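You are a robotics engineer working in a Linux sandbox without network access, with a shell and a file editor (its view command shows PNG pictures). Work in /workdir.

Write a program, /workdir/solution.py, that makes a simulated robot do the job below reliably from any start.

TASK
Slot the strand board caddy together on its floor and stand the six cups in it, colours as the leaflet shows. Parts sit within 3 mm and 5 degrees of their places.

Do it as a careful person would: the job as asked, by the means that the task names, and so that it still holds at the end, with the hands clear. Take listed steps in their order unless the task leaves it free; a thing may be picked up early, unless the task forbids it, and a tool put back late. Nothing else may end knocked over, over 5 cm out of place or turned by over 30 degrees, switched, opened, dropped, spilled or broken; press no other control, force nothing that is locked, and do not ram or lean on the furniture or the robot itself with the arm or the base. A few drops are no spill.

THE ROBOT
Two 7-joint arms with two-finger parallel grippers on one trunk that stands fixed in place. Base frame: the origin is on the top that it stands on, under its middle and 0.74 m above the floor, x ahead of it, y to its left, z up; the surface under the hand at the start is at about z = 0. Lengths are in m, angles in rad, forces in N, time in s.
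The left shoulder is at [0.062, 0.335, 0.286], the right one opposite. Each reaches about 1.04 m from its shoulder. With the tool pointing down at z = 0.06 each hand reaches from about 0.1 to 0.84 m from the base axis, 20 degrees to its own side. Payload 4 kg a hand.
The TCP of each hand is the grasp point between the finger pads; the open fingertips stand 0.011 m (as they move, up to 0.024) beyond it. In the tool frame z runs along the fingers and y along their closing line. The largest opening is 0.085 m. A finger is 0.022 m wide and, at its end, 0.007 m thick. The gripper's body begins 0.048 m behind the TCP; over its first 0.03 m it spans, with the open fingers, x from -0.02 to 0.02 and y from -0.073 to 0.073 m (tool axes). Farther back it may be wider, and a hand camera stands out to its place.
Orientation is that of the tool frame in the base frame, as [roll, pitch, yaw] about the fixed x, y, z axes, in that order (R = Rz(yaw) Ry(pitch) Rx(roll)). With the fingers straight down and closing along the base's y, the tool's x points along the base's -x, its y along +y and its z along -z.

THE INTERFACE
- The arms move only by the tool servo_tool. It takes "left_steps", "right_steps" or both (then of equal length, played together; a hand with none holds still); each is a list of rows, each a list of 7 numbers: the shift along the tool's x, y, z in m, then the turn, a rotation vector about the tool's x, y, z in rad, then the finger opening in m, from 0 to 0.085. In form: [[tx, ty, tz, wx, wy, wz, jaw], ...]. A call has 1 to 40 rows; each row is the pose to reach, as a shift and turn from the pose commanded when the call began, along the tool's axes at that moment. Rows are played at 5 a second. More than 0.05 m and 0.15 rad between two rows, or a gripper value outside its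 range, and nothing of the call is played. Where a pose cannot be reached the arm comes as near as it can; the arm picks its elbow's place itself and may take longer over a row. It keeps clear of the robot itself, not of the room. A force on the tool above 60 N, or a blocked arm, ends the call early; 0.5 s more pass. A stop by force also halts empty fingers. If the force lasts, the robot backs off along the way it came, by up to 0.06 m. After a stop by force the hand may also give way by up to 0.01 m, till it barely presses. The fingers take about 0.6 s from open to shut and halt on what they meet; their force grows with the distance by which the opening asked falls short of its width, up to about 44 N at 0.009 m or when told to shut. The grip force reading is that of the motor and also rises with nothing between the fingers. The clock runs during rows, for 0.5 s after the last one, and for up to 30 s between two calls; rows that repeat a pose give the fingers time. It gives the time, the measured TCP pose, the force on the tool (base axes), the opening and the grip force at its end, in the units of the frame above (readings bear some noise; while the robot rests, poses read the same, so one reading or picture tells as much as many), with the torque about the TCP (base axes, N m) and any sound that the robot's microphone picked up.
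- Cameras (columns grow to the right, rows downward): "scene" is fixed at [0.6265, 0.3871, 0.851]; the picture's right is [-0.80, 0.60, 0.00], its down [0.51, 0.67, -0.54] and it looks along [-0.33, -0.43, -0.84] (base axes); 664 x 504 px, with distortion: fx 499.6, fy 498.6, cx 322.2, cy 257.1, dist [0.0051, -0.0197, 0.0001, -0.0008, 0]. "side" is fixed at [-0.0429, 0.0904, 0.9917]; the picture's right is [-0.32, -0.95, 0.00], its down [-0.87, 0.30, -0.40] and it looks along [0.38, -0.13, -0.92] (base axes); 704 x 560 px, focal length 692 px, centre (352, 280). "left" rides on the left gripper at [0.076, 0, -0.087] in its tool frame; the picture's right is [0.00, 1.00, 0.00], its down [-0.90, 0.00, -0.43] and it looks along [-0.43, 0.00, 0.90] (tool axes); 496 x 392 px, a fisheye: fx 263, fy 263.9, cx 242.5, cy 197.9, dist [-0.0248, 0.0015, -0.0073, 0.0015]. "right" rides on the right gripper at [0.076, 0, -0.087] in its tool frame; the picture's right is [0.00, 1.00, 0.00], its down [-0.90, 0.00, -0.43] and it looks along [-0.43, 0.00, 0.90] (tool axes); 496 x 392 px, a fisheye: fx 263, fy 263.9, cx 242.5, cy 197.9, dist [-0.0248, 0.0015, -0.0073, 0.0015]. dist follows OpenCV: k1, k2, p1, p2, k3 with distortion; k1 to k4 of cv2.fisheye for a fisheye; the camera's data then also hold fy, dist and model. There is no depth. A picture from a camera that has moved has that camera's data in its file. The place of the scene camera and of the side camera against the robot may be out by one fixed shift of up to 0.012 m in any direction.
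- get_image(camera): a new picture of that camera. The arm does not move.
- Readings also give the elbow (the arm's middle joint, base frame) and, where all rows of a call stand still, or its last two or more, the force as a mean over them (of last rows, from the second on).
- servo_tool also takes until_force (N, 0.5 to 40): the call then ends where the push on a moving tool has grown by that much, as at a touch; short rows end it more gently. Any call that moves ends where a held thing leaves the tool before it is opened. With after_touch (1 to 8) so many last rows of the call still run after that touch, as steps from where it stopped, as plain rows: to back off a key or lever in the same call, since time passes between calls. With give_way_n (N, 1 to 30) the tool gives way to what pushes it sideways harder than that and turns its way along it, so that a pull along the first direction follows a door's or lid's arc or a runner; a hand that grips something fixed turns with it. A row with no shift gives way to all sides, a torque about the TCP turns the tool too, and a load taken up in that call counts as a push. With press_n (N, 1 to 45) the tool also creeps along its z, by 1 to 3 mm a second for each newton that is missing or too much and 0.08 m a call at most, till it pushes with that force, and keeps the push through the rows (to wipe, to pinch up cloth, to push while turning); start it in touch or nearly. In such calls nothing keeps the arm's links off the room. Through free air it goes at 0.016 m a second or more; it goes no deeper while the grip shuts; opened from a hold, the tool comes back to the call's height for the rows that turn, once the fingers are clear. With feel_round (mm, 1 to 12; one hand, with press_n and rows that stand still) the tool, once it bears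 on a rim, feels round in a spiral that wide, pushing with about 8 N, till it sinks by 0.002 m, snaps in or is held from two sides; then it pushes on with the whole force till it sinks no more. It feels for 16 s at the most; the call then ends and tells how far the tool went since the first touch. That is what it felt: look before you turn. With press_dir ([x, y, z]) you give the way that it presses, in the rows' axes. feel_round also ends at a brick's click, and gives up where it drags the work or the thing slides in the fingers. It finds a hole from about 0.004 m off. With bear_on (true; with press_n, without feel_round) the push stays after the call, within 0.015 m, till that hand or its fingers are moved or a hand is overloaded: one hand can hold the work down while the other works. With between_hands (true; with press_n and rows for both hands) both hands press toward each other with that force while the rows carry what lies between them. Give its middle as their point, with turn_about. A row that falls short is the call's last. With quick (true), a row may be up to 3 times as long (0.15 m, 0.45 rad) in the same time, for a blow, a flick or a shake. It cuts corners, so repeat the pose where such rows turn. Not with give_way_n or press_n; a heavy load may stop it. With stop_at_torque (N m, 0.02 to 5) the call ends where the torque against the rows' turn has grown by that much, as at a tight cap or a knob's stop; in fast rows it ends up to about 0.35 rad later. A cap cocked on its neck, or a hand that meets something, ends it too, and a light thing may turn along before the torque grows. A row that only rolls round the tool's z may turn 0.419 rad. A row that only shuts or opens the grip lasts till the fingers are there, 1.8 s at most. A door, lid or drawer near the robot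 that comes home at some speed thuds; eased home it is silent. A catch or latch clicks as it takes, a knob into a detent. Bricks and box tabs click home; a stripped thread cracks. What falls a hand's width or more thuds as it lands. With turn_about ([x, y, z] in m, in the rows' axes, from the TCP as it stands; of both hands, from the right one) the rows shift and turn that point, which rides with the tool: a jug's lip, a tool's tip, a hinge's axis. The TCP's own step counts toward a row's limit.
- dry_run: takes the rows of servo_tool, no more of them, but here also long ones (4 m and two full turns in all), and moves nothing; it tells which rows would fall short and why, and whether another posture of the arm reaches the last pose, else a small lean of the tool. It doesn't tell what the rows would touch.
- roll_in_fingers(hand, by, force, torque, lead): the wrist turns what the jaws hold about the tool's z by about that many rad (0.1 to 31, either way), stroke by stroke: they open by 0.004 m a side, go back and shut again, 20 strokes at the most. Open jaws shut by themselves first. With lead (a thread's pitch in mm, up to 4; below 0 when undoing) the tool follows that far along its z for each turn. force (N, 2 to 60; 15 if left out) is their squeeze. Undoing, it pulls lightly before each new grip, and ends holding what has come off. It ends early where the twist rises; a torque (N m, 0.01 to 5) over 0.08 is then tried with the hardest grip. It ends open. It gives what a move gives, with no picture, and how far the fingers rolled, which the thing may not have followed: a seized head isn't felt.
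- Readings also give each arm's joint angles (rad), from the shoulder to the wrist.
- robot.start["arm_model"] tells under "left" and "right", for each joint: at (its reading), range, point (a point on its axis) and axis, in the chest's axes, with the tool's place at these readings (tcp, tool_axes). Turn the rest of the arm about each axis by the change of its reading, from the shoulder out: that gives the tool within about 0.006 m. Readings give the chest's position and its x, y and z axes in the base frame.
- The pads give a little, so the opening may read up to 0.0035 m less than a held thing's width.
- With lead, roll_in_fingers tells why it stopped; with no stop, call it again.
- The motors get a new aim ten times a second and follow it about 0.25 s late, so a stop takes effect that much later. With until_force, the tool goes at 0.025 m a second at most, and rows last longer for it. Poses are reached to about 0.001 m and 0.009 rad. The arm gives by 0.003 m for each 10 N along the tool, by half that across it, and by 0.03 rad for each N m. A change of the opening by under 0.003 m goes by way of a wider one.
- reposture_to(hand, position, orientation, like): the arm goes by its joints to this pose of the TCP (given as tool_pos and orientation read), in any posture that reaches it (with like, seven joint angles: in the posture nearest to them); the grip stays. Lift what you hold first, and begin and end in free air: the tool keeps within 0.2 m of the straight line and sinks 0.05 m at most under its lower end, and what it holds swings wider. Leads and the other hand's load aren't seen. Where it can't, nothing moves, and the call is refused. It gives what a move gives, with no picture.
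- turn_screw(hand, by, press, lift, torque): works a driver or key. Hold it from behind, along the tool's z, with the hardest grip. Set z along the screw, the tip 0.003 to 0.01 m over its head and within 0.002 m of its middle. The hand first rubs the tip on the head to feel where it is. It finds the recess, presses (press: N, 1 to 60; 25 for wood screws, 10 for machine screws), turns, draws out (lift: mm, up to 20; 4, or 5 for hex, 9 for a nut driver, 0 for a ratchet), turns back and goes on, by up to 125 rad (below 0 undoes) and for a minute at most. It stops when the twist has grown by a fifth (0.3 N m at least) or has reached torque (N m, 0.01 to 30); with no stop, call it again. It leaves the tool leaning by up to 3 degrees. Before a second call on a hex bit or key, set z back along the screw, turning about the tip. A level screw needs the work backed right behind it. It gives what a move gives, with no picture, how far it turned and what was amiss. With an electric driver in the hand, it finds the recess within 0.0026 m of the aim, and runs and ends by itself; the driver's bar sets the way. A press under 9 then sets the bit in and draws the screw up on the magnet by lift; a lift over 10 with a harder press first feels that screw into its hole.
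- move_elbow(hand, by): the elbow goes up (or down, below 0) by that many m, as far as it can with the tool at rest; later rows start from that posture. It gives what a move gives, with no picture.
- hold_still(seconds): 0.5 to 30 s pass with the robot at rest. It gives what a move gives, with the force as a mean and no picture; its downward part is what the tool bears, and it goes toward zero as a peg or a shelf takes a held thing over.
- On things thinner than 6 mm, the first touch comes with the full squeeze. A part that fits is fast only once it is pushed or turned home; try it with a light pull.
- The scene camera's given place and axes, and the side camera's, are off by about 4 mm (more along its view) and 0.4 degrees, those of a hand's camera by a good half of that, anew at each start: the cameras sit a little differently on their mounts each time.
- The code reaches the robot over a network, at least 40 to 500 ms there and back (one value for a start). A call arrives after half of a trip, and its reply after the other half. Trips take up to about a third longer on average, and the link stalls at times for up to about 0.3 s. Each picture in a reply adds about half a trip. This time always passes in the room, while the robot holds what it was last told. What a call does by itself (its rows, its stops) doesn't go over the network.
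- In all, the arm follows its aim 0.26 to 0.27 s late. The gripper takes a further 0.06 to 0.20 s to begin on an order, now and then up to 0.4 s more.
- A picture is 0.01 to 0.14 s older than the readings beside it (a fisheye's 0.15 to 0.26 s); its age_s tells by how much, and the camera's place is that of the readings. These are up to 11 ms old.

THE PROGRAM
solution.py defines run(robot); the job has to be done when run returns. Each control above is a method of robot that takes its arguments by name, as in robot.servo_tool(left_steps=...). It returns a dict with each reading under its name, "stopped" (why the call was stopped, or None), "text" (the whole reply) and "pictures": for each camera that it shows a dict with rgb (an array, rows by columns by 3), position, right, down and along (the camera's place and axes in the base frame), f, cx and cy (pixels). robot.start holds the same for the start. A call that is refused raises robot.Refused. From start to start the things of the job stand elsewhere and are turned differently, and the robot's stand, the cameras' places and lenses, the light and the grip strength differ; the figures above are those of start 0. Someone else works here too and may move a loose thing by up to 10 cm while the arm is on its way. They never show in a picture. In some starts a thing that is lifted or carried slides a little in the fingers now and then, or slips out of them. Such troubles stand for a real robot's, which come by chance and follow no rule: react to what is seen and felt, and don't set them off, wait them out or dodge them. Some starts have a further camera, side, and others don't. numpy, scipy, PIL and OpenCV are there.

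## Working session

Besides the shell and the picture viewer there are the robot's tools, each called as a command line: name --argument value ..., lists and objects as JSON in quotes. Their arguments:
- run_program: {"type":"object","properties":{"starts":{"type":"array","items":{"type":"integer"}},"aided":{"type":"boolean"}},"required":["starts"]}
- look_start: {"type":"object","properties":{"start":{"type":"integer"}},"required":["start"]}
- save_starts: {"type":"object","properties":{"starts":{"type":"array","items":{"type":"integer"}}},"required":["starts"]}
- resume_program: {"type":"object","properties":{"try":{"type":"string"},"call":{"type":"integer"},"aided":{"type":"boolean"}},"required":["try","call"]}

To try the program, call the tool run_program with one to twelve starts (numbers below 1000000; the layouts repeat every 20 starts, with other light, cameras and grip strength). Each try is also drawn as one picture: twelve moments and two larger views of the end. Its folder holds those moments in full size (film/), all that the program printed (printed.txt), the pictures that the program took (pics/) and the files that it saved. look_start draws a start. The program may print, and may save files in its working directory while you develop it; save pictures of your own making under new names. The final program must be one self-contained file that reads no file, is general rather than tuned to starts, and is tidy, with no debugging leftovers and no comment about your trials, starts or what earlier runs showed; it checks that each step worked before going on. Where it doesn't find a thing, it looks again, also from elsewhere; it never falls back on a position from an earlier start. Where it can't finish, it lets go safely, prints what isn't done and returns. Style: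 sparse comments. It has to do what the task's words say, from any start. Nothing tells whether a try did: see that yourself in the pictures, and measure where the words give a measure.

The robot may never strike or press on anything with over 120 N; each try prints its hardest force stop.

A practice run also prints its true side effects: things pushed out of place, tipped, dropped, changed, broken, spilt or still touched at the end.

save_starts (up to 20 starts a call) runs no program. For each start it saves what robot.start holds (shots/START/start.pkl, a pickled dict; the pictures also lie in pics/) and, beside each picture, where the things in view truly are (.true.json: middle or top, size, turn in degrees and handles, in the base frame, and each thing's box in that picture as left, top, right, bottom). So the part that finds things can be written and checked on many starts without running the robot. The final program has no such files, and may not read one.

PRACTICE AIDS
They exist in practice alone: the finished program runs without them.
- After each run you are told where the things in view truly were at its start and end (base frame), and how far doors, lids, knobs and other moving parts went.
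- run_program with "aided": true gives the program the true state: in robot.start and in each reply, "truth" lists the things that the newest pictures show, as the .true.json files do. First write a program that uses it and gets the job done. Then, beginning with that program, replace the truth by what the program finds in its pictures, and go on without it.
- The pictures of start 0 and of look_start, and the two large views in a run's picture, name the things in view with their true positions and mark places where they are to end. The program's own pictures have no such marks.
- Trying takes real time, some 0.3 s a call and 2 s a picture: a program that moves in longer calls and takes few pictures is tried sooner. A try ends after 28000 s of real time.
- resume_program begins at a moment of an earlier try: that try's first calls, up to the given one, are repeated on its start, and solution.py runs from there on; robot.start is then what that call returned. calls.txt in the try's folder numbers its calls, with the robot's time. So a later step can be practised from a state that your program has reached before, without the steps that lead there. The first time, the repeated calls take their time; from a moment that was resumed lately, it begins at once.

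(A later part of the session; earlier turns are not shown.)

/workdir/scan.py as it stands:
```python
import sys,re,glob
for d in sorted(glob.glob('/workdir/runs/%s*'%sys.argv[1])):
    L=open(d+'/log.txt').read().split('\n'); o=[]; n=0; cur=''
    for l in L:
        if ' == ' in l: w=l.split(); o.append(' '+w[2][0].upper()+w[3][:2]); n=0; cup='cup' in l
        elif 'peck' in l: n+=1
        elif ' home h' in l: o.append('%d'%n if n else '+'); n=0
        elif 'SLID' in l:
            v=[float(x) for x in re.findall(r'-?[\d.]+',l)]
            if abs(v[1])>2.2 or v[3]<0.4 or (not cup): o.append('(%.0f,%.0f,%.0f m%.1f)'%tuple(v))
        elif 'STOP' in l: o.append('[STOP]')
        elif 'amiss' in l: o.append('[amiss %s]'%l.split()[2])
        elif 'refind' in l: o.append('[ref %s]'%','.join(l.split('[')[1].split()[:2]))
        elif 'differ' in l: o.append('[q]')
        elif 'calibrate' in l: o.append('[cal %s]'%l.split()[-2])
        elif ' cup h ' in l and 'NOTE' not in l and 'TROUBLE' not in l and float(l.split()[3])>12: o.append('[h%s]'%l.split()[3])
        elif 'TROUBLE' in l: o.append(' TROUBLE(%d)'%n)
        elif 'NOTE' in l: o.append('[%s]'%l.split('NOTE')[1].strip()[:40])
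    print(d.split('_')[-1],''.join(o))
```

```bash
cd /workdir; python3 scan.py 019 | cut -c1-420; ls runs/019_start20 | grep -v -E "^(fit|view)"; cat runs/019_start20/printed.txt; ls runs/019_start20/film; du -sh runs; df -h . | tail -1
```

```text
start20 [cal 0.95][cal 0.99] Lsi1 Lsi1 Lcr1 Lcr1 Lcr1 Lha1 Lcr1 Lha1 Rye Rye Rbl Lre Lre[ref -0.1,0.][h44.0] Rbl
start21 [cal 0.96][cal 0.96] Lsi1 Rsi1 Rcr(-0,3,0 m0.8)1 Rcr1 Rcr1 Rha1 Rcr1 Rha1 Rye Rye Rbl[ref -0.3,-0.3] Rre[ref -0.2,-0.2] Rre Lbl
start22 [cal 1.00][cal 0.97] Lsi1 Lsi1 Lcr1 Lcr1 Rcr1 Rha1 Rcr1 Rha1 Rye Rye Rbl[q] Lre(-0,-0,0 m0.3) Rre Lbl
start23 [cal 0.97][cal 1.00] Lsi1 Rsi1 Rcr1 Rcr1 Rcr1 Rha1 Rcr1 Rha1 Rye Rye Rbl Rre Rre Rbl
start24 [cal 1.00][cal 0.98] Lsi1 Lsi1 Lcr1 Lcr1 Lcr1 Lha(0,4,0 m0.8)2 Lcr1 Lha1 Lye Rye Lbl Rre Rre Rre(-0,13,-6 m0.8) Rbl
start25 [cal 0.99][cal 0.98] Lsi1 Rsi1 Rcr1 Rcr1 Rcr1 Rha1 Rcr1 Rha1 Rye Rye Rbl Rre Rre Lbl
start26 [cal 0.97][cal 1.00] Lsi1 Rsi1 Rcr1 Rcr1 Lcr1 Lha(0,0,-18 m0.8)1(0,-0,-45 m0.7)++[recover the handle board does not go in] Lha1 Lcr1 Lha1 Lye Lye Lye Lbl[ref -0.4,0.4] Rre Rre[q](0,0,0 m0.4) Rbl Lbl
start27 [cal 0.95][cal 0.99] Lsi1 Lsi1 Lcr1 Lcr1 Lcr1 Lha1 Lcr1 Lha1 Rye Rye Rbl(1,-3,28 m0.9) Rbl(0,-3,28 m1.0) Lre Rre[ref -0.4,-0.1](-0,0,0 m0.2) Rbl
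start28 [cal 0.99][cal 0.96] Lsi1 Rsi1 Rcr1 Rcr1 Lcr1 Lha1 Lcr1 Lha1 Lye Lye Lbl(0,0,0 m0.0) Rre[ref -0.1,-0.3] Rre(0,0,0 m0.1) Rbl[h42.5]
start29 [cal 0.98][cal 0.93] Rsi1 Rsi1 Rcr1 Rcr1 Rcr1 Rha1 Lcr1 Rha(-1,6,0 m0.7)1 Rye Rye Rbl Rre Lre[ref -49.4,43.1] Lre Lre Lbl(1,4,13 m0.9)
calls.txt
film
film.png
log.txt
pics
printed.txt
solution.py
survey.pkl
The caddy is together and the six cups stand in it.
00_0s.png
01_33s.png
02_75s.png
03_114s.png
04_159s.png
05_205s.png
06_259s.png
07_327s.png
08_419s.png
09_557s.png
10_698s.png
11_830s.png
4.2G	runs
/dev/vda        252G  5.8G   76G   8% /
```

View /workdir/runs/019_start26/film.png

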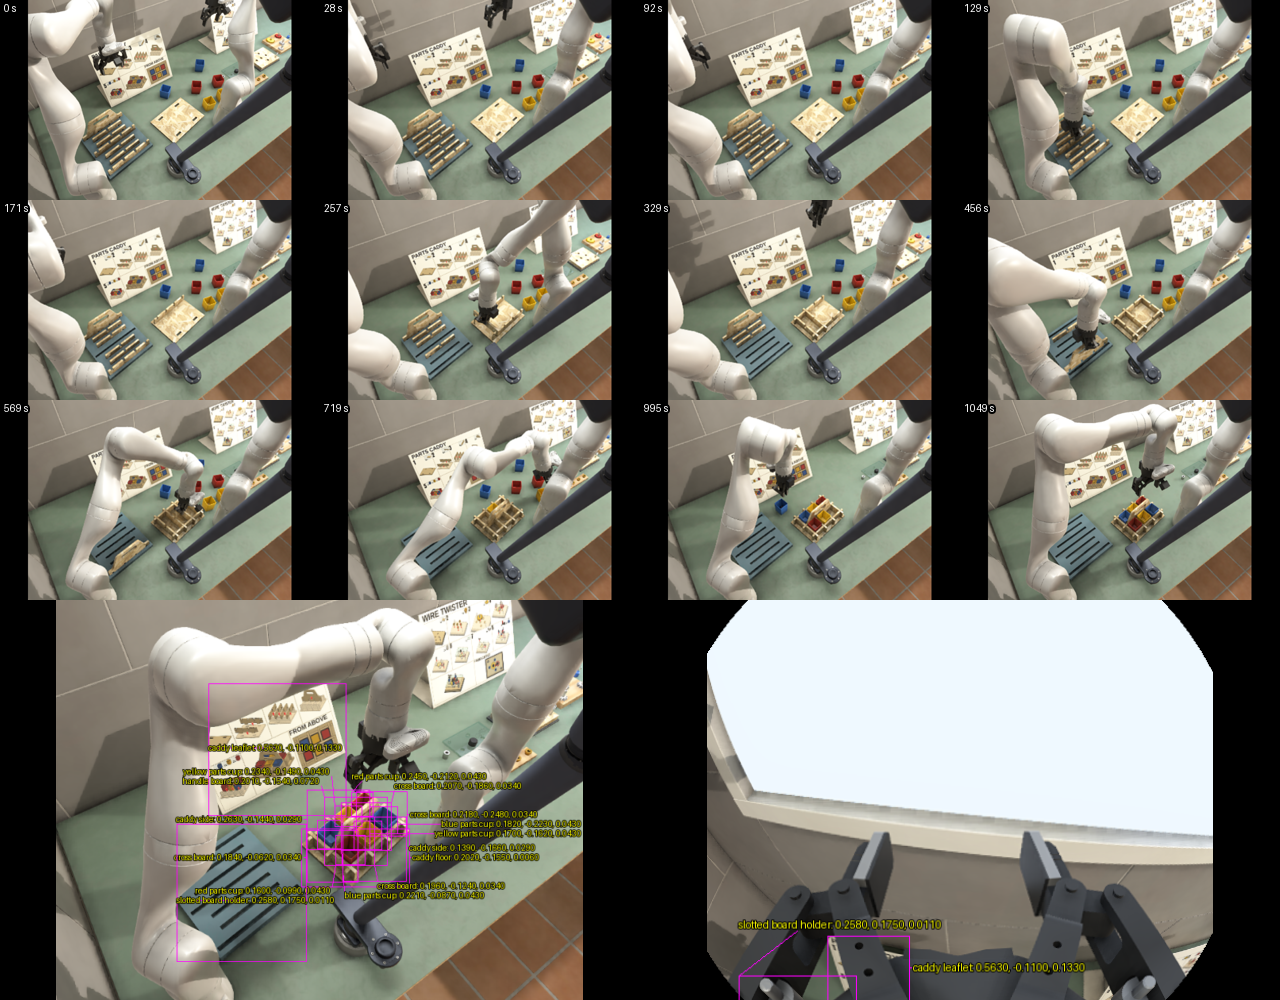

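```bash
cd /workdir; grep -A34 -m1 "== left handle" runs/019_start26/log.txt | cut -c1-150; for s in 20 21 22 23 24 25 26 27 28 29; do echo -n "$s: "; grep "seat" runs/019_start$s/log.txt | tail -13 | sed -E 's/.*off ([0-9.]+) turn ([0-9.]+).*/\1/' | tr '\n' ' '; echo; done
```

```text
386 == left handle board [   2.1    0.   109.8 3130.3   -0.  -266.7] to [  150.3   160.5     6.      0.      0.  -1434.6] w 0.009
394 look#44 rack [ 0.3 -0.1  0.   0.   0.   0.8] sd [0.12 0.04 0.   0.   0.   0.74] ag 0.80 214
397 look#45 rack [-0.1 -0.1  0.   0.   0.   0.5] sd [0.13 0.04 0.   0.   0.   0.79] ag 0.79 176
401 down err [-0.2 -0.5  0.5 -4.  -1.  -2.2] aim [-0.  0. -0.] F [ 0.2 -0.2  0.3] M [-0.04 -0.01 -0.02] op 21.7 
403 shut err [-0.4 -0.3  0.7 -4.  -1.  -2.2] aim [-0.  0. -0.] F [0.3 0.  0.8] M [0.01 0.1  0.01] op 8.7 
403 look#46 handle board [ 1.6  0.  -0.   0.   0.  -1.2] sd [0.68 0.1  0.   0.   0.   1.69] ag 0.95 87
407 lifted err [-0.6 -0.7  1.2 -4.  -1.  -2.2] aim [-0.  0.  0.] F [ 0.7 -0.4  0.3] M [-0.   -0.    0.05] op 8.7 
410 look#47 rack [-0.5  0.5  0.   0.   0.  -3.5] sd [0.14 0.08 0.   0.   0.   1.29] ag 0.99 209
418    peck at [-0.5  0.1 -2.7] h 16.1 [-1.  -0.4  0.3]
421    rub h 14.1 [-1.6 -0.7 -7.4] [0.5 1.1 0.3] [ 0.25 -0.05  0.1 ]
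425    rub h 12.4 [-1.6  0.   2.2] [ 0.2 -0.5  0.2] [ 0.1   0.05 -0.03]
   SLID [  0.1   0.  -18.1] match 0.80
425 look#48 rack [ 0.2 -0.3  0.   0.   0.   0.7] sd [0.16 0.08 0.   0.   0.   1.43] ag 0.99 143
432    home h 7.7 [0.5 0.  1.3] [-0.02 -0.01 -0.04]
   SLID [  0.1  -0.  -44.7] match 0.71
432 look#49 rack [-0.1  0.1  0.   0.   0.   0.6] sd [0.16 0.08 0.   0.   0.   1.41] ag 1.00 137
440    home h 7.9 [0.3 0.1 0.4] [-0.04  0.04  0.06]
440 look#50 rack [ 0.2 -0.1  0.   0.   0.   0.6] sd [0.17 0.08 0.   0.   0.   1.46] ag 1.00 138
447    home h 7.6 [-1.8 -0.6  1.3] [0.1  0.1  0.03]
447 look#51 rack [-0.3  0.2  0.   0.   0.  -0.7] sd [0.17 0.08 0.   0.   0.   1.41] ag 0.99 138
456 NOTE recover the handle board does not go in
469    cup h -0.3 [-0.1 -0.8  0.9]
473 == left handle board [  -2.1   -0.   109.8    0.  2971.6    0. ] to [ 150.5  160.9    6.     0.     0.  1706. ] w 0.009
490 look#54 handle board [-0.4 -0.5  0.   0.5 -9.2  7.9] sd [0.21 0.08 0.18 0.71 4.21 0.69] ag 0.88 526
497 down err [-0.3  0.1  0.4 -1.8 -1.8 -3.6] aim [ 0.  0. -0.] F [-1.1 -0.1 -0.2] M [0.   0.01 0.03] op 23.0 
499 shut err [-0.2  0.   0.4  0.4 -1.8 -3.6] aim [ 0.  0. -0.] F [ 0.1  0.9 -1.6] M [-0.02  0.3   0.07] op 8.7 
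499 look#55 handle board [-0.8 -0.   0.  -0.  -0.  -2.1] sd [0.65 0.1  0.   0.   0.   1.76] ag 0.77 72
503 lifted err [ 0.2  0.1 -0.9  0.4 -1.8 -3.6] aim [0. 0. 0.] F [0.2 0.  1.2] M [ 0.02  0.01 -0.  ] op 8.7 
507 look#56 rack [-0.   0.3  0.   0.   0.   0.2] sd [0.12 0.08 0.   0.   0.   1.26] ag 1.00 215
517    peck at [-0.1  0.2 -2.7] h 11.1 [ 0.  -0.1 -0.2]
517 look#57 rack [0.3 0.  0.  0.  0.  0. ] sd [0.16 0.08 0.   0.   0.   1.35] ag 0.98 146
523    home h 0.2 [-0.3  0.7 -0.4] [ 0.    0.   -0.03]
528 look#58 rack [-0.2 -0.2  0.   0.   0.   1.6] sd [0.1  0.04 0.   0.   0.   0.65] ag 0.99 246
528 == left cross board [   0.     0.    44.3 3141.6    0.     0. ] to [  207.4  -185.9    12.     -0.     -0.  -2957.9] w 0.009
532 look#59 rack [-0.1  0.2  0.   0.   0.  -1. ] sd [0.08 0.05 0.   0.   0.   0.65] ag 1.00 154
20: 0.3 0.5 0.8 0.8 0.8 0.7 0.7 0.8 0.1 1.4 0.8 1.6 0.9 
21: 0.7 0.2 0.7 0.8 0.7 0.6 0.6 1.5 0.9 0.1 0.7 1.1 0.7 
22: 0.1 0.6 0.5 1.0 0.4 0.6 0.4 0.9 1.7 1.0 0.9 1.0 0.7 
23: 0.3 0.5 0.9 0.9 0.8 0.8 0.9 1.2 0.4 0.8 1.1 0.8 1.8 
24: 0.7 0.9 1.0 1.0 1.0 0.9 1.2 1.1 0.5 0.7 0.9 1.1 0.6 
25: 0.8 0.6 0.7 0.6 0.7 0.7 1.0 1.1 2.0 1.2 0.6 1.0 0.4 
26: 0.3 0.5 0.5 0.6 0.4 0.8 0.9 1.3 0.9 0.9 0.9 1.5 0.8 
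27: 0.4 1.2 1.1 1.4 1.1 1.4 1.0 1.2 1.5 1.7 1.2 2.0 0.9 
28: 0.3 0.5 0.8 0.9 0.7 0.9 1.3 1.8 0.9 0.8 1.1 0.6 1.3 
29: 0.7 0.9 0.6 0.9 0.7 1.0 1.0 0.8 0.6 0.9 1.3 0.4 0.8 
```

```bash
cd /workdir; f() { grep -E "==|cup h|centre|SLID|seat.*cup|refind|down|NOTE" runs/019_start$1/log.txt | awk -v a=$2 -v b=$3 '($1+0>=a && $1+0<=b){p=1} ($1+0>b){p=0} p' | cut -c1-135; }; grep "== " runs/019_start2[0478]/log.txt | grep cup | cut -c10-60 | awk '{print $1,$3,$4}' | tr '\n' ';'; echo; grep -B9 -A8 "cup h 44" runs/019_start20/log.txt | cut -c1-140;  grep -B7 -A7 "cup h 42.5" runs/019_start28/log.txt | cut -c1-140
```

```text
start20/log.txt:508 right yellow;start20/log.txt:562 right yellow;start20/log.txt:602 right blue;start20/log.txt:647 left red;start20/log.txt:704 left red;start20/log.txt:748 right blue;start24/log.txt:526 left yellow;start24/log.txt:567 right yellow;start24/log.txt:618 left blue;start24/log.txt:672 right red;start24/log.txt:700 right red;start24/log.txt:735 right red;start24/log.txt:778 right blue;start27/log.txt:490 right yellow;start27/log.txt:549 right yellow;start27/log.txt:590 right blue;start27/log.txt:636 right blue;start27/log.txt:673 left red;start27/log.txt:736 right red;start27/log.txt:799 right blue;start28/log.txt:577 left yellow;start28/log.txt:623 left yellow;start28/log.txt:661 left blue;start28/log.txt:707 right red;start28/log.txt:768 right red;start28/log.txt:812 right blue;
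704    seat red cup [ 0.2 -0.5  0.3] at [ 147.3 -121.3   43.3] off 0.6 turn 0.5 ag 1.00 like 0.94 0.80
704 == left red cup [ -24.7    0.    65.2 2201.9 2201.9   42.7] to [  281.8   -79.5    12.     -0.     -0.  -1737.1] w 0.0028
712 look#92 red cup [  -0.5   -3.     0.     0.     0.  -116.2] sd [0.14 0.16 0.   0.   0.   7.8 ] ag 0.93 117
715 look#93 red cup [-0.2  0.1  0.   0.   0.  17.1] sd [ 0.17  0.25  0.    0.    0.   10.  ] ag 0.67 66
715 refind red cup [-0.1  0.   0.   0.   0.  13.1] 1.6577324973876697
719 down err [ 0.7  0.6 -0.2 -0.8  2.   0.4] aim [ 0.  0. -0.] F [ 0.3 -0.8 -0. ] M [-0.    0.03  0.03] op 14.1 
721 shut err [ 0.7  0.6 -0.1 -0.8  2.   0.4] aim [ 0.  0. -0.] F [-0.6 -0.  -1. ] M [ 0.03 -0.01 -0.  ] op 3.0 
724 lifted err [ 0.3 -1.1 -0.6 -0.8  2.   0.4] aim [0. 0. 0.] F [-0.1 -0.6  0.4] M [ 0.02 -0.03 -0.  ] op 3.0 
729 look#94 floor [0.2 0.  0.  0.  0.  1. ] sd [0.07 0.09 0.   0.   0.   0.86] ag 0.98 169
734    cup h 44.0 [-0.4 -0.6 -0.5]
736 look#95 floor [-0.5 -0.1  0.   0.   0.  -0.3] sd [0.07 0.11 0.   0.   0.   0.98] ag 0.96 156
741    cup h 3.9 [ 0.3  0.5 -0.1]
741 look#96 floor [ 1.1  0.4  0.   0.   0.  -4.5] sd [0.09 0.12 0.   0.   0.   1.17] ag 0.57 89
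741    centre [ 1.  -0.1 -0.   1.  -0.3 -2.1] [ 0.3  0.5 -0.1]
744    centre [ 0.1  0.1 -0.   0.2  3.1 -1.9] [-0.1  0.7 -0.1]
748 look#97 floor [-0.6 -0.3  0.   0.   0.   3.7] sd [0.08 0.07 0.   0.   0.   0.82] ag 0.99 161
748 look#98 floor [ 0.  -0.   0.   0.   0.  -0.3] sd [0.08 0.07 0.   0.   0.   0.82] ag 0.99 161
 red cup [-0.4  1.6 -0.  -2.3 -0.6  1. ] sd [0.55 0.53 0.4  9.22 8.73 6.91] ag 0.83 55
812 == right blue cup [   0.    24.7   65.2 3102.8    0.     0. ] to [424.3  22.5  12.    0.    0.  -66.4] w 0.0028
822 look#98 blue cup [   0.    -1.3    0.     0.     0.  -140.2] sd [0.14 0.1  0.   0.   0.   6.18] ag 0.93 123
825 look#99 blue cup [-0.5  0.1  0.   0.   0.  22. ] sd [ 0.22  0.15  0.    0.    0.   10.35] ag 0.68 67
829 down err [0.4 0.2 0.1 2.2 1.8 4.5] aim [ 0.  0. -0.] F [ 0.8 -0.3  1. ] M [-0.01  0.02 -0.02] op 13.9 
831 shut err [ 0.4  0.1 -0.1  2.2  1.8  4.5] aim [ 0.  0. -0.] F [-0.3 -0.6  0.3] M [ 0.01 -0.03 -0.01] op 3.1 
834 lifted err [0.3 1.4 1.3 2.2 1.8 4.5] aim [ 0.  0. -0.] F [-0.1 -0.6  1.6] M [ 0.02 -0.05  0.02] op 3.1 
838 look#100 floor [-0.2  0.2  0.   0.   0.  -0.1] sd [0.09 0.06 0.   0.   0.   0.82] ag 0.98 190
844    cup h 42.5 [-0.2  0.4  0.7]
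846 look#101 floor [ 0.2  0.   0.   0.   0.  -0.2] sd [0.08 0.05 0.   0.   0.   0.67] ag 0.98 188
852    cup h 4.5 [ 0.1 -0.1 -0.7]
852 look#102 floor [-0.2 -0.2  0.   0.   0.  -0.8] sd [0.08 0.04 0.   0.   0.   0.6 ] ag 0.96 190
852    centre [ 0.6  0.8  0.1 -4.3  0.5  3.4] [ 0.1 -0.1 -0.7]
855    centre [-1.4 -0.4  0.1 -2.8  1.3 -4.4] [-0.1 -1.1  0.2]
856    centre [-0.1  0.5 -0.1  5.2  0.3 -4.4] [-0.4 -0.4 -0.4]
861 look#103 floor [ 0.4  0.   0.   0.   0.  -0.6] sd [0.06 0.04 0.   0.   0.   0.6 ] ag 1.00 192
```

run_program --starts '[30,31,32,33,34,35,36,37,38,39]'

```text
start 30: the program ran to its end; ended at 858 s after 321 calls; force stops 0; side effects: none; picture: runs/020_start30/film.png
truly, at the start (base frame, m): caddy floor middle [0.341, -0.124, 0.006], turned -100.0 degrees; caddy side middle [0.268, 0.234, 0.034], turned -109.0 degrees; caddy side middle [0.37, 0.199, 0.034], turned -109.0 degrees; cross board middle [0.302, 0.223, 0.028], turned -109.0 degrees; cross board middle [0.336, 0.211, 0.028], turned -109.0 degrees; cross board middle [0.404, 0.187, 0.028], turned -109.0 degrees; cross board middle [0.438, 0.175, 0.028], turned -109.0 degrees; handle board middle [0.472, 0.163, 0.066], turned -109.0 degrees; red parts cup middle [0.096, -0.201, 0.031], turned -170.0 degrees; red parts cup middle [0.558, -0.308, 0.031], turned 6.0 degrees; yellow parts cup middle [0.449, -0.373, 0.031], turned -99.0 degrees; yellow parts cup middle [0.526, -0.469, 0.031], turned 53.0 degrees; blue parts cup middle [0.509, -0.227, 0.031], turned -64.0 degrees; blue parts cup middle [0.321, -0.324, 0.031], turned -117.0 degrees; spacer sleeve middle [0.385, -0.515, 0.011], turned -90.0 degrees; slotted board holder middle [0.37, 0.199, 0.011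], turned -109.0 degrees
truly, at the end (base frame, m): caddy floor middle [0.342, -0.124, 0.006], turned -99.0 degrees; caddy side middle [0.279, -0.114, 0.029], turned -100.0 degrees; caddy side middle [0.404, -0.135, 0.029], turned -100.0 degrees; cross board middle [0.336, -0.156, 0.034], turned 170.0 degrees; cross board middle [0.347, -0.093, 0.034], turned 170.0 degrees; cross board middle [0.357, -0.031, 0.034], turned 170.0 degrees; cross board middle [0.326, -0.218, 0.034], turned 170.0 degrees; handle board middle [0.342, -0.125, 0.072], turned -100.0 degrees; red parts cup middle [0.322, -0.057, 0.043], turned 171.0 degrees; red parts cup middle [0.362, -0.192, 0.043], turned -10.0 degrees; yellow parts cup middle [0.372, -0.13, 0.043], turned -100.0 degrees; yellow parts cup middle [0.31, -0.119, 0.043], turned 80.0 degrees; blue parts cup middle [0.301, -0.181, 0.043], turned -10.0 degrees; blue parts cup middle [0.383, -0.066, 0.043], turned 171.0 degrees; caddy leaflet middle [0.672, -0.035, 0.133], turned -89.0 degrees; slotted board holder middle [0.37, 0.199, 0.011], turned -109.0 degrees
The caddy is together and the six cups stand in it.

start 31: the program ran to its end; ended at 783 s after 283 calls; force stops 0; side effects: none; picture: runs/020_start31/film.png
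truly, at the start (base frame, m): caddy floor middle [0.388, 0.0, 0.006], turned 9.0 degrees; caddy side middle [0.195, 0.297, 0.034], turned -100.0 degrees; caddy side middle [0.301, 0.279, 0.034], turned -100.0 degrees; cross board middle [0.23, 0.291, 0.028], turned -100.0 degrees; cross board middle [0.266, 0.285, 0.028], turned -100.0 degrees; cross board middle [0.337, 0.272, 0.028], turned -100.0 degrees; cross board middle [0.372, 0.266, 0.028], turned -100.0 degrees; handle board middle [0.408, 0.26, 0.066], turned -100.0 degrees; red parts cup middle [0.202, -0.08, 0.031], turned 113.0 degrees; red parts cup middle [0.287, -0.162, 0.031], turned -37.0 degrees; yellow parts cup middle [0.366, -0.319, 0.031], turned 142.0 degrees; yellow parts cup middle [0.405, -0.227, 0.031], turned -34.0 degrees; blue parts cup middle [0.577, -0.291, 0.031], turned 77.0 degrees; blue parts cup middle [0.257, -0.26, 0.031], turned -129.0 degrees; slotted board holder middle [0.301, 0.279, 0.011], turned -100.0 degrees; caddy leaflet middle [0.657, 0.038, 0.133], turned -87.0 degrees
truly, at the end (base frame, m): caddy floor middle [0.389, -0.001, 0.006], turned 9.0 degrees; caddy side middle [0.379, 0.061, 0.029], turned -171.0 degrees; caddy side middle [0.399, -0.063, 0.029], turned -171.0 degrees; cross board middle [0.296, -0.017, 0.034], turned -81.0 degrees; cross board middle [0.358, -0.006, 0.034], turned -81.0 degrees; cross board middle [0.42, 0.004, 0.034], turned -81.0 degrees; cross board middle [0.483, 0.014, 0.034], turned -81.0 degrees; handle board middle [0.39, -0.001, 0.072], turned -171.0 degrees; red parts cup middle [0.445, 0.04, 0.043], turned 99.0 degrees; red parts cup middle [0.333, -0.042, 0.043], turned -81.0 degrees; yellow parts cup middle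 [0.383, 0.03, 0.043], turned -171.0 degrees; yellow parts cup middle [0.393, -0.032, 0.043], turned 9.0 degrees; blue parts cup middle [0.321, 0.02, 0.043], turned 100.0 degrees; blue parts cup middle [0.457, -0.022, 0.043], turned -170.0 degrees; caddy leaflet middle [0.657, 0.038, 0.133], turned -87.0 degrees; slotted board holder middle [0.301, 0.279, 0.011], turned -100.0 degrees
The caddy is together and the six cups stand in it.

start 32: the program ran to its end; ended at 50 s after 12 calls; force stops 0; side effects: none; picture: runs/020_start32/film.png
truly, at the start (base frame, m): caddy floor middle [0.157, -0.149, 0.006], turned 178.0 degrees; caddy side middle [0.148, 0.085, 0.034], turned -75.0 degrees; caddy side middle [0.252, 0.113, 0.034], turned -75.0 degrees; cross board middle [0.183, 0.094, 0.028], turned -75.0 degrees; cross board middle [0.218, 0.104, 0.028], turned -75.0 degrees; cross board middle [0.287, 0.122, 0.028], turned -75.0 degrees; cross board middle [0.322, 0.132, 0.028], turned -75.0 degrees; handle board middle [0.357, 0.141, 0.066], turned -75.0 degrees; red parts cup middle [0.39, -0.15, 0.031], turned 149.0 degrees; red parts cup middle [0.411, -0.38, 0.031], turned -27.0 degrees; yellow parts cup middle [0.165, -0.344, 0.031], turned -99.0 degrees; yellow parts cup middle [0.38, -0.55, 0.031], turned 0.0 degrees; blue parts cup middle [0.174, -0.447, 0.031], turned 150.0 degrees; blue parts cup middle [0.275, -0.361, 0.031], turned -95.0 degrees; caddy leaflet middle [0.568, -0.115, 0.133], turned -92.0 degrees; spacer sleeve middle [0.285, -0.565, 0.011], turned -90.0 degrees
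truly, at the end (base frame, m): caddy floor middle [0.157, -0.149, 0.006], turned 178.0 degrees; caddy side middle [0.148, 0.085, 0.034], turned -75.0 degrees; caddy side middle [0.252, 0.113, 0.034], turned -75.0 degrees; cross board middle [0.183, 0.094, 0.028], turned -75.0 degrees; cross board middle [0.218, 0.104, 0.028], turned -75.0 degrees; cross board middle [0.287, 0.122, 0.028], turned -75.0 degrees; cross board middle [0.322, 0.132, 0.028], turned -75.0 degrees; handle board middle [0.357, 0.141, 0.066], turned -75.0 degrees; red parts cup middle [0.39, -0.15, 0.031], turned 149.0 degrees; red parts cup middle [0.411, -0.38, 0.031], turned -27.0 degrees; yellow parts cup middle [0.165, -0.344, 0.031], turned -99.0 degrees; yellow parts cup middle [0.38, -0.55, 0.031], turned 0.0 degrees; blue parts cup middle [0.174, -0.447, 0.031], turned 150.0 degrees; blue parts cup middle [0.275, -0.361, 0.031], turned -95.0 degrees; caddy leaflet middle [0.568, -0.115, 0.133], turned -92.0 degrees
Stopped: the left arm cannot get out of the way.
Not in place: all parts.

start 33: the program ran to its end; ended at 750 s after 292 calls; force stops 0; side effects: none; picture: runs/020_start33/film.png
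truly, at the start (base frame, m): caddy floor middle [0.374, -0.137, 0.006], turned -94.0 degrees; caddy side middle [0.253, 0.17, 0.034], turned -68.0 degrees; caddy side middle [0.353, 0.21, 0.034], turned -68.0 degrees; cross board middle [0.287, 0.183, 0.028], turned -68.0 degrees; cross board middle [0.32, 0.197, 0.028], turned -68.0 degrees; cross board middle [0.387, 0.224, 0.028], turned -68.0 degrees; cross board middle [0.42, 0.237, 0.028], turned -68.0 degrees; handle board middle [0.454, 0.251, 0.066], turned -68.0 degrees; red parts cup middle [0.226, -0.082, 0.031], turned 47.0 degrees; red parts cup middle [0.19, -0.311, 0.031], turned 81.0 degrees; yellow parts cup middle [0.518, -0.373, 0.031], turned -143.0 degrees; yellow parts cup middle [0.432, -0.352, 0.031], turned 108.0 degrees; blue parts cup middle [0.511, -0.104, 0.031], turned 92.0 degrees; blue parts cup middle [0.29, -0.349, 0.031], turned 114.0 degrees; slotted board holder middle [0.353, 0.21, 0.011], turned -68.0 degrees; caddy leaflet middle [0.673, -0.082, 0.133], turned -88.0 degrees
truly, at the end (base frame, m): caddy floor middle [0.373, -0.135, 0.006], turned -93.0 degrees; caddy side middle [0.31, -0.132, 0.029], turned -93.0 degrees; caddy side middle [0.436, -0.138, 0.029], turned -93.0 degrees; cross board middle [0.372, -0.166, 0.034], turned -3.0 degrees; cross board middle [0.374, -0.103, 0.034], turned -3.0 degrees; cross board middle [0.377, -0.04, 0.034], turned -3.0 degrees; cross board middle [0.369, -0.229, 0.034], turned 177.0 degrees; handle board middle [0.373, -0.135, 0.072], turned -92.0 degrees; red parts cup middle [0.402, -0.199, 0.043], turned -3.0 degrees; red parts cup middle [0.345, -0.07, 0.043], turned 87.0 degrees; yellow parts cup middle [0.342,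 -0.133, 0.043], turned -93.0 degrees; yellow parts cup middle [0.404, -0.138, 0.043], turned 178.0 degrees; blue parts cup middle [0.338, -0.197, 0.043], turned 88.0 degrees; blue parts cup middle [0.407, -0.074, 0.043], turned 87.0 degrees; caddy leaflet middle [0.673, -0.082, 0.133], turned -88.0 degrees; slotted board holder middle [0.353, 0.21, 0.011], turned -68.0 degrees
The caddy is together and the six cups stand in it.

start 34: the program ran to its end; ended at 809 s after 293 calls; force stops 0; side effects: none; picture: runs/020_start34/film.png
truly, at the start (base frame, m): caddy floor middle [0.418, 0.238, 0.006], turned -177.0 degrees; caddy side middle [0.152, 0.629, 0.034], turned -117.0 degrees; caddy side middle [0.249, 0.58, 0.034], turned -117.0 degrees; cross board middle [0.184, 0.612, 0.028], turned -117.0 degrees; cross board middle [0.217, 0.596, 0.028], turned -117.0 degrees; cross board middle [0.281, 0.564, 0.028], turned -117.0 degrees; cross board middle [0.313, 0.548, 0.028], turned -117.0 degrees; handle board middle [0.345, 0.532, 0.066], turned -117.0 degrees; red parts cup middle [0.063, 0.123, 0.031], turned -99.0 degrees; red parts cup middle [0.209, 0.022, 0.031], turned 74.0 degrees; yellow parts cup middle [0.562, -0.028, 0.031], turned 1.0 degrees; yellow parts cup middle [0.471, 0.038, 0.031], turned 135.0 degrees; blue parts cup middle [0.239, 0.107, 0.031], turned 36.0 degrees; blue parts cup middle [0.211, 0.23, 0.031], turned -100.0 degrees; slotted board holder middle [0.249, 0.58, 0.011], turned -117.0 degrees; spacer sleeve middle [0.385, -0.115, 0.011], turned -90.0 degrees
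truly, at the end (base frame, m): caddy floor middle [0.418, 0.239, 0.006], turned -177.0 degrees; caddy side middle [0.422, 0.176, 0.029], turned -177.0 degrees; caddy side middle [0.415, 0.302, 0.029], turned -177.0 degrees; cross board middle [0.387, 0.237, 0.034], turned 94.0 degrees; cross board middle [0.45, 0.241, 0.034], turned 94.0 degrees; cross board middle [0.513, 0.245, 0.034], turned -86.0 degrees; cross board middle [0.325, 0.234, 0.034], turned 94.0 degrees; handle board middle [0.419, 0.239, 0.072], turned -177.0 degrees; red parts cup middle [0.479, 0.274, 0.043], turned 3.0 degrees; red parts cup middle [0.358, 0.203, 0.043], turned 94.0 degrees; yellow parts cup middle [0.42, 0.207, 0.043], turned 4.0 degrees; yellow parts cup middle [0.417, 0.27, 0.043], turned -177.0 degrees; blue parts cup middle [0.355, 0.266, 0.043], turned -176.0 degrees; blue parts cup middle [0.484, 0.21, 0.043], turned -87.0 degrees; caddy leaflet middle [0.679, 0.259, 0.133], turned -90.0 degrees; spacer sleeve middle [0.385, -0.115, 0.011], turned -90.0 degrees
The caddy is together and the six cups stand in it.

start 35: the program ran to its end; ended at 141 s after 39 calls; force stops 0; side effects: none; picture: runs/020_start35/film.png
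truly, at the start (base frame, m): caddy floor middle [0.354, -0.094, 0.006], turned -91.0 degrees; caddy side middle [0.225, 0.262, 0.034], turned -109.0 degrees; caddy side middle [0.327, 0.226, 0.034], turned -109.0 degrees; cross board middle [0.259, 0.25, 0.028], turned -109.0 degrees; cross board middle [0.293, 0.238, 0.028], turned -109.0 degrees; cross board middle [0.361, 0.214, 0.028], turned -109.0 degrees; cross board middle [0.395, 0.202, 0.028], turned -109.0 degrees; handle board middle [0.428, 0.19, 0.066], turned -109.0 degrees; red parts cup middle [0.164, -0.114, 0.031], turned 58.0 degrees; red parts cup middle [0.44, -0.305, 0.031], turned 114.0 degrees; yellow parts cup middle [0.353, -0.267, 0.031], turned 104.0 degrees; yellow parts cup middle [0.385, -0.399, 0.031], turned -178.0 degrees; blue parts cup middle [0.495, -0.144, 0.031], turned 123.0 degrees; blue parts cup middle [0.204, -0.345, 0.031], turned 170.0 degrees; caddy leaflet middle [0.664, -0.122, 0.133], turned -92.0 degrees; slotted board holder middle [0.327, 0.226, 0.011], turned -109.0 degrees
truly, at the end (base frame, m): caddy floor middle [0.354, -0.094, 0.006], turned -91.0 degrees; caddy side middle [0.225, 0.262, 0.034], turned -109.0 degrees; caddy side middle [0.327, 0.226, 0.034], turned -109.0 degrees; cross board middle [0.259, 0.25, 0.028], turned -109.0 degrees; cross board middle [0.293, 0.238, 0.028], turned -109.0 degrees; cross board middle [0.361, 0.214, 0.028], turned -109.0 degrees; cross board middle [0.395, 0.202, 0.028], turned -109.0 degrees; handle board middle [0.428, 0.19, 0.066], turned -109.0 degrees; red parts cup middle [0.164, -0.114, 0.031], turned 58.0 degrees; red parts cup middle [0.44, -0.305, 0.031], turned 114.0 degrees; yellow parts cup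 middle [0.353, -0.267, 0.031], turned 104.0 degrees; yellow parts cup middle [0.385, -0.399, 0.031], turned -178.0 degrees; blue parts cup middle [0.495, -0.144, 0.031], turned 123.0 degrees; blue parts cup middle [0.204, -0.345, 0.031], turned 170.0 degrees; slotted board holder middle [0.327, 0.226, 0.011], turned -109.0 degrees; caddy leaflet middle [0.664, -0.122, 0.133], turned -92.0 degrees
Stopped: not found: colour pattern.
Not in place: all parts.

start 36: the program ran to its end; ended at 135 s after 43 calls; force stops 0; side effects: none; picture: runs/020_start36/film.png
truly, at the start (base frame, m): caddy floor middle [0.3, -0.071, 0.006], turned -167.0 degrees; caddy side middle [0.171, 0.23, 0.034], turned -104.0 degrees; caddy side middle [0.276, 0.204, 0.034], turned -104.0 degrees; cross board middle [0.206, 0.221, 0.028], turned -104.0 degrees; cross board middle [0.241, 0.213, 0.028], turned -104.0 degrees; cross board middle [0.311, 0.195, 0.028], turned -104.0 degrees; cross board middle [0.346, 0.187, 0.028], turned -104.0 degrees; handle board middle [0.381, 0.178, 0.066], turned -104.0 degrees; red parts cup middle [0.487, -0.376, 0.031], turned 136.0 degrees; red parts cup middle [0.005, -0.212, 0.031], turned 175.0 degrees; yellow parts cup middle [0.399, -0.244, 0.031], turned 12.0 degrees; yellow parts cup middle [0.41, -0.5, 0.031], turned -37.0 degrees; blue parts cup middle [0.276, -0.264, 0.031], turned 49.0 degrees; blue parts cup middle [0.079, -0.106, 0.031], turned 132.0 degrees; caddy leaflet middle [0.562, -0.034, 0.133], turned -88.0 degrees; spacer sleeve middle [0.285, -0.515, 0.011], turned -90.0 degrees
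truly, at the end (base frame, m): caddy floor middle [0.3, -0.071, 0.006], turned -167.0 degrees; caddy side middle [0.171, 0.23, 0.034], turned -104.0 degrees; caddy side middle [0.276, 0.204, 0.034], turned -104.0 degrees; cross board middle [0.206, 0.221, 0.028], turned -104.0 degrees; cross board middle [0.241, 0.213, 0.028], turned -104.0 degrees; cross board middle [0.311, 0.195, 0.028], turned -104.0 degrees; cross board middle [0.346, 0.187, 0.028], turned -104.0 degrees; handle board middle [0.381, 0.178, 0.066], turned -104.0 degrees; red parts cup middle [0.487, -0.376, 0.031], turned 136.0 degrees; red parts cup middle [0.005, -0.212, 0.031], turned 175.0 degrees; yellow parts cup middle [0.399, -0.244, 0.031], turned 12.0 degrees; yellow parts cup middle [0.41, -0.5, 0.031], turned -37.0 degrees; blue parts cup middle [0.276, -0.264, 0.031], turned 49.0 degrees; blue parts cup middle [0.079, -0.106, 0.031], turned 132.0 degrees; caddy leaflet middle [0.562, -0.034, 0.133], turned -88.0 degrees; slotted board holder middle [0.276, 0.204, 0.011], turned -104.0 degrees
Stopped: unsupported operand type(s) for -: 'NoneType' and 'float'.
Not in place: side board, side board, cross board, cross board, cross board, cross board, handle board, yellow cup, yellow cup, blue cup, red cup, red cup, blue cup.

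start 37: the program ran to its end; ended at 812 s after 314 calls; force stops 0; side effects: none; picture: runs/020_start37/film.png
truly, at the start (base frame, m): caddy floor middle [0.33, -0.015, 0.006], turned 59.0 degrees; caddy side middle [0.262, 0.365, 0.034], turned -108.0 degrees; caddy side middle [0.364, 0.332, 0.034], turned -108.0 degrees; cross board middle [0.296, 0.354, 0.028], turned -108.0 degrees; cross board middle [0.33, 0.343, 0.028], turned -108.0 degrees; cross board middle [0.399, 0.321, 0.028], turned -108.0 degrees; cross board middle [0.433, 0.31, 0.028], turned -108.0 degrees; handle board middle [0.467, 0.298, 0.066], turned -108.0 degrees; red parts cup middle [0.21, -0.328, 0.031], turned -42.0 degrees; red parts cup middle [0.295, -0.348, 0.031], turned 166.0 degrees; yellow parts cup middle [0.373, -0.211, 0.031], turned -58.0 degrees; yellow parts cup middle [0.512, -0.011, 0.031], turned 6.0 degrees; blue parts cup middle [0.55, -0.234, 0.031], turned -161.0 degrees; blue parts cup middle [0.512, -0.357, 0.031], turned 24.0 degrees; caddy leaflet middle [0.667, 0.071, 0.133], turned -91.0 degrees; slotted board holder middle [0.364, 0.332, 0.011], turned -108.0 degrees
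truly, at the end (base frame, m): caddy floor middle [0.337, -0.012, 0.006], turned 58.0 degrees; caddy side middle [0.283, 0.02, 0.029], turned -122.0 degrees; caddy side middle [0.391, -0.046, 0.029], turned -122.0 degrees; cross board middle [0.354, 0.014, 0.034], turned 148.0 degrees; cross board middle [0.321, -0.039, 0.034], turned 148.0 degrees; cross board middle [0.288, -0.093, 0.034], turned 148.0 degrees; cross board middle [0.387, 0.068, 0.034], turned 148.0 degrees; handle board middle [0.337, -0.013, 0.072], turned -122.0 degrees; red parts cup middle [0.343, 0.058, 0.043], turned -32.0 degrees; red parts cup middle [0.331, -0.083, 0.043], turned 148.0 degrees; yellow parts cup middle [0.363, -0.029, 0.043], turned -31.0 degrees; yellow parts cup middle [0.31, 0.004, 0.043], turned -32.0 degrees; blue parts cup middle [0.278, -0.05, 0.043], turned -122.0 degrees; blue parts cup middle [0.396, 0.024, 0.043], turned 59.0 degrees; caddy leaflet middle [0.667, 0.071, 0.133], turned -91.0 degrees
The caddy is together and the six cups stand in it.

start 38: the program ran to its end; ended at 817 s after 300 calls; force stops 0; side effects: none; picture: runs/020_start38/film.png
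truly, at the start (base frame, m): caddy floor middle [0.395, -0.218, 0.006], turned -98.0 degrees; caddy side middle [0.178, 0.07, 0.034], turned -91.0 degrees; caddy side middle [0.286, 0.068, 0.034], turned -91.0 degrees; cross board middle [0.214, 0.069, 0.028], turned -91.0 degrees; cross board middle [0.25, 0.069, 0.028], turned -91.0 degrees; cross board middle [0.322, 0.067, 0.028], turned -91.0 degrees; cross board middle [0.358, 0.066, 0.028], turned -91.0 degrees; handle board middle [0.394, 0.066, 0.066], turned -91.0 degrees; red parts cup middle [0.202, -0.333, 0.031], turned -15.0 degrees; red parts cup middle [0.21, -0.42, 0.031], turned 90.0 degrees; yellow parts cup middle [0.329, -0.51, 0.031], turned 30.0 degrees; yellow parts cup middle [0.532, -0.456, 0.031], turned 178.0 degrees; blue parts cup middle [0.441, -0.429, 0.031], turned 105.0 degrees; blue parts cup middle [0.095, -0.45, 0.031], turned -177.0 degrees; caddy leaflet middle [0.652, -0.131, 0.133], turned -94.0 degrees; spacer sleeve middle [0.385, -0.615, 0.011], turned -90.0 degrees
truly, at the end (base frame, m): caddy floor middle [0.393, -0.218, 0.006], turned -98.0 degrees; caddy side middle [0.456, -0.227, 0.029], turned -98.0 degrees; caddy side middle [0.331, -0.21, 0.029], turned -98.0 degrees; cross board middle [0.38, -0.312, 0.034], turned 172.0 degrees; cross board middle [0.389, -0.249, 0.034], turned 172.0 degrees; cross board middle [0.398, -0.187, 0.034], turned 172.0 degrees; cross board middle [0.407, -0.125, 0.034], turned 172.0 degrees; handle board middle [0.393, -0.218, 0.072], turned -98.0 degrees; red parts cup middle [0.372, -0.151, 0.043], turned -8.0 degrees; red parts cup middle [0.416, -0.285, 0.043], turned 83.0 degrees; yellow parts cup middle [0.362,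 -0.214, 0.043], turned 82.0 degrees; yellow parts cup middle [0.424, -0.223, 0.043], turned 172.0 degrees; blue parts cup middle [0.354, -0.275, 0.043], turned 82.0 degrees; blue parts cup middle [0.433, -0.161, 0.043], turned -98.0 degrees; caddy leaflet middle [0.652, -0.131, 0.133], turned -94.0 degrees; slotted board holder middle [0.286, 0.068, 0.011], turned -91.0 degrees
The caddy is together and the six cups stand in it.

start 39: the program ran to its end; ended at 787 s after 308 calls; force stops 0; side effects: none; picture: runs/020_start39/film.png
truly, at the start (base frame, m): caddy floor middle [0.255, -0.114, 0.006], turned -90.0 degrees; caddy side middle [0.157, 0.185, 0.034], turned -100.0 degrees; caddy side middle [0.263, 0.166, 0.034], turned -100.0 degrees; cross board middle [0.192, 0.179, 0.028], turned -100.0 degrees; cross board middle [0.228, 0.173, 0.028], turned -100.0 degrees; cross board middle [0.299, 0.16, 0.028], turned -100.0 degrees; cross board middle [0.334, 0.154, 0.028], turned -100.0 degrees; handle board middle [0.37, 0.148, 0.066], turned -100.0 degrees; red parts cup middle [0.288, -0.417, 0.031], turned 29.0 degrees; red parts cup middle [0.063, -0.195, 0.031], turned 17.0 degrees; yellow parts cup middle [0.495, -0.389, 0.031], turned 61.0 degrees; yellow parts cup middle [0.401, -0.55, 0.031], turned -67.0 degrees; blue parts cup middle [0.385, -0.314, 0.031], turned -86.0 degrees; blue parts cup middle [0.197, -0.33, 0.031], turned 5.0 degrees; caddy leaflet middle [0.567, -0.092, 0.133], turned -93.0 degrees; spacer sleeve middle [0.335, -0.565, 0.011], turned -90.0 degrees
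truly, at the end (base frame, m): caddy floor middle [0.251, -0.116, 0.006], turned -90.0 degrees; caddy side middle [0.188, -0.116, 0.029], turned -90.0 degrees; caddy side middle [0.314, -0.115, 0.029], turned -90.0 degrees; cross board middle [0.251, -0.084, 0.034], turned -180.0 degrees; cross board middle [0.25, -0.021, 0.034], turned -180.0 degrees; cross board middle [0.251, -0.147, 0.034], turned -180.0 degrees; cross board middle [0.251, -0.21, 0.034], turned -180.0 degrees; handle board middle [0.251, -0.115, 0.072], turned -90.0 degrees; red parts cup middle [0.219, -0.054, 0.043], turned 90.0 degrees; red parts cup middle [0.283, -0.178, 0.043], turned -89.0 degrees; yellow parts cup middle [0.219, -0.117, 0.043], turned 90.0 degrees; yellow parts cup middle [0.283, -0.117, 0.043], turned 0.0 degrees; blue parts cup middle [0.283, -0.053, 0.043], turned 1.0 degrees; blue parts cup middle [0.219, -0.179, 0.043], turned -180.0 degrees; caddy leaflet middle [0.567, -0.092, 0.133], turned -93.0 degrees; slotted board holder middle [0.264, 0.166, 0.011], turned -100.0 degrees
The caddy is together and the six cups stand in it.
```

```bash
cd /workdir; python3 scan.py 020 | cut -c1-330; for s in 32 35 36; do echo "### $s"; grep -v "^ mount\|keep#" runs/020_start$s/log.txt | tail -22 | cut -c1-170; done
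```

```text
start30 [cal 0.99][cal 0.99] Lsi1 Rsi1 Rcr1 Rcr1 Rcr1 Rha1 Rcr1 Rha1 Rye Rye Rye Rbl(0,0,0 m0.0) Rre[ref -0.2,0.] Rre Lre Lbl
start31 [cal 0.95][cal 1.00] Rsi1 Rsi1 Rcr1 Rcr1 Rcr1 Rha1 Rcr1 Rha1 Rye Rye Rbl[ref -0.2,0.1] Rre[ref -0.3,-0.3] Rre Rbl
start32  TROUBLE(0)
start33 [cal 1.00][cal 0.97] Lsi1 Lsi(0,3,0 m0.7)1 Lcr1 Lcr1 Lcr1 Lha1 Lcr1 Lha1 Rye Rye(-2,-6,32 m0.9) Rbl[ref -0.1,0.2] Rre[q](-0,10,26 m0.9) Lre Lbl
start34 [cal 0.99][cal 1.00] Lsi1 Lsi1 Lcr1 Lcr1 Lcr1 Lha1 Lcr1 Lha1 Lye Lye Lbl[ref -61.4,62.3] Lbl[ref 0.,0.1] Lre Lre Rbl
start35  TROUBLE(0)
start36 [cal 0.94][cal 0.99] TROUBLE(0)
start37 [cal 0.97][cal 0.93] Lsi1 Lsi1 Lcr1 Lcr1 Lcr1 Lha1 Lcr1 Lha[q]1 Lye Lye Rbl Rre Lre Rbl
start38 [cal 1.00][cal 0.99] Lsi1 Rsi1 Rcr1 Rcr1 Rcr1 Rha1 Rcr1 Rha1 Rye Rye[h43.8] Rbl(-0,-0,0 m0.0) Rre Lre Rbl
start39 [cal 0.98][cal 0.93] Lsi1 Rsi1 Rcr(0,3,0 m0.7)1 Rcr1 Rcr1 Rha1 Rcr1 Rha1 Rye Rye Rbl Rre Lre Lbl
### 32
survey 8 [] ('blue', 'yellow', 'red', 'red', 'yellow', 'blue') [0.7  0.48] 2
14 TROUBLE the left arm cannot get out of the way None
CHECKPOINT tNone t 14.0
### 35
survey 10 ['colour pattern'] None [0.93 0.53] 2
survey 16 ['colour pattern'] None [0.93 0.53] 2
survey 22 ['colour pattern'] None [0.93 0.53] 2
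117 TROUBLE not found: colour pattern None
CHECKPOINT tNone t 117.4
### 36
Traceback (most recent call last):
  File "solution.py", line 2236, in run
    job.assemble()
    ~~~~~~~~~~~~^^
  File "solution.py", line 2191, in assemble
    self.make_room()
    ~~~~~~~~~~~~~~^^
  File "solution.py", line 2094, in make_room
    if self.cells_in_reach(np.eye(4)):
       ~~~~~~~~~~~~~~~~~~~^^^^^^^^^^^
  File "solution.py", line 2085, in cells_in_reach
    links = [(a, b, radius + 0.007) for a, b, radius in self.other(arm).capsules(self.other(arm).park_joints)]
                                                        ~~~~~~~~~~~~~~~~~~~~~~~~^^^^^^^^^^^^^^^^^^^^^^^^^^^^^
  File "solution.py", line 1019, in capsules
    T, p, _ = self.forward(q)
              ~~~~~~~~~~~~^^^
  File "solution.py", line 975, in forward
    turns = Rotation.from_rotvec(self.axes * (q - self.zero)[:, None]).as_matrix()
                                              ~~^~~~~~~~~~~
TypeError: unsupported operand type(s) for -: 'NoneType' and 'float'

CHECKPOINT tNone t 127.8
```

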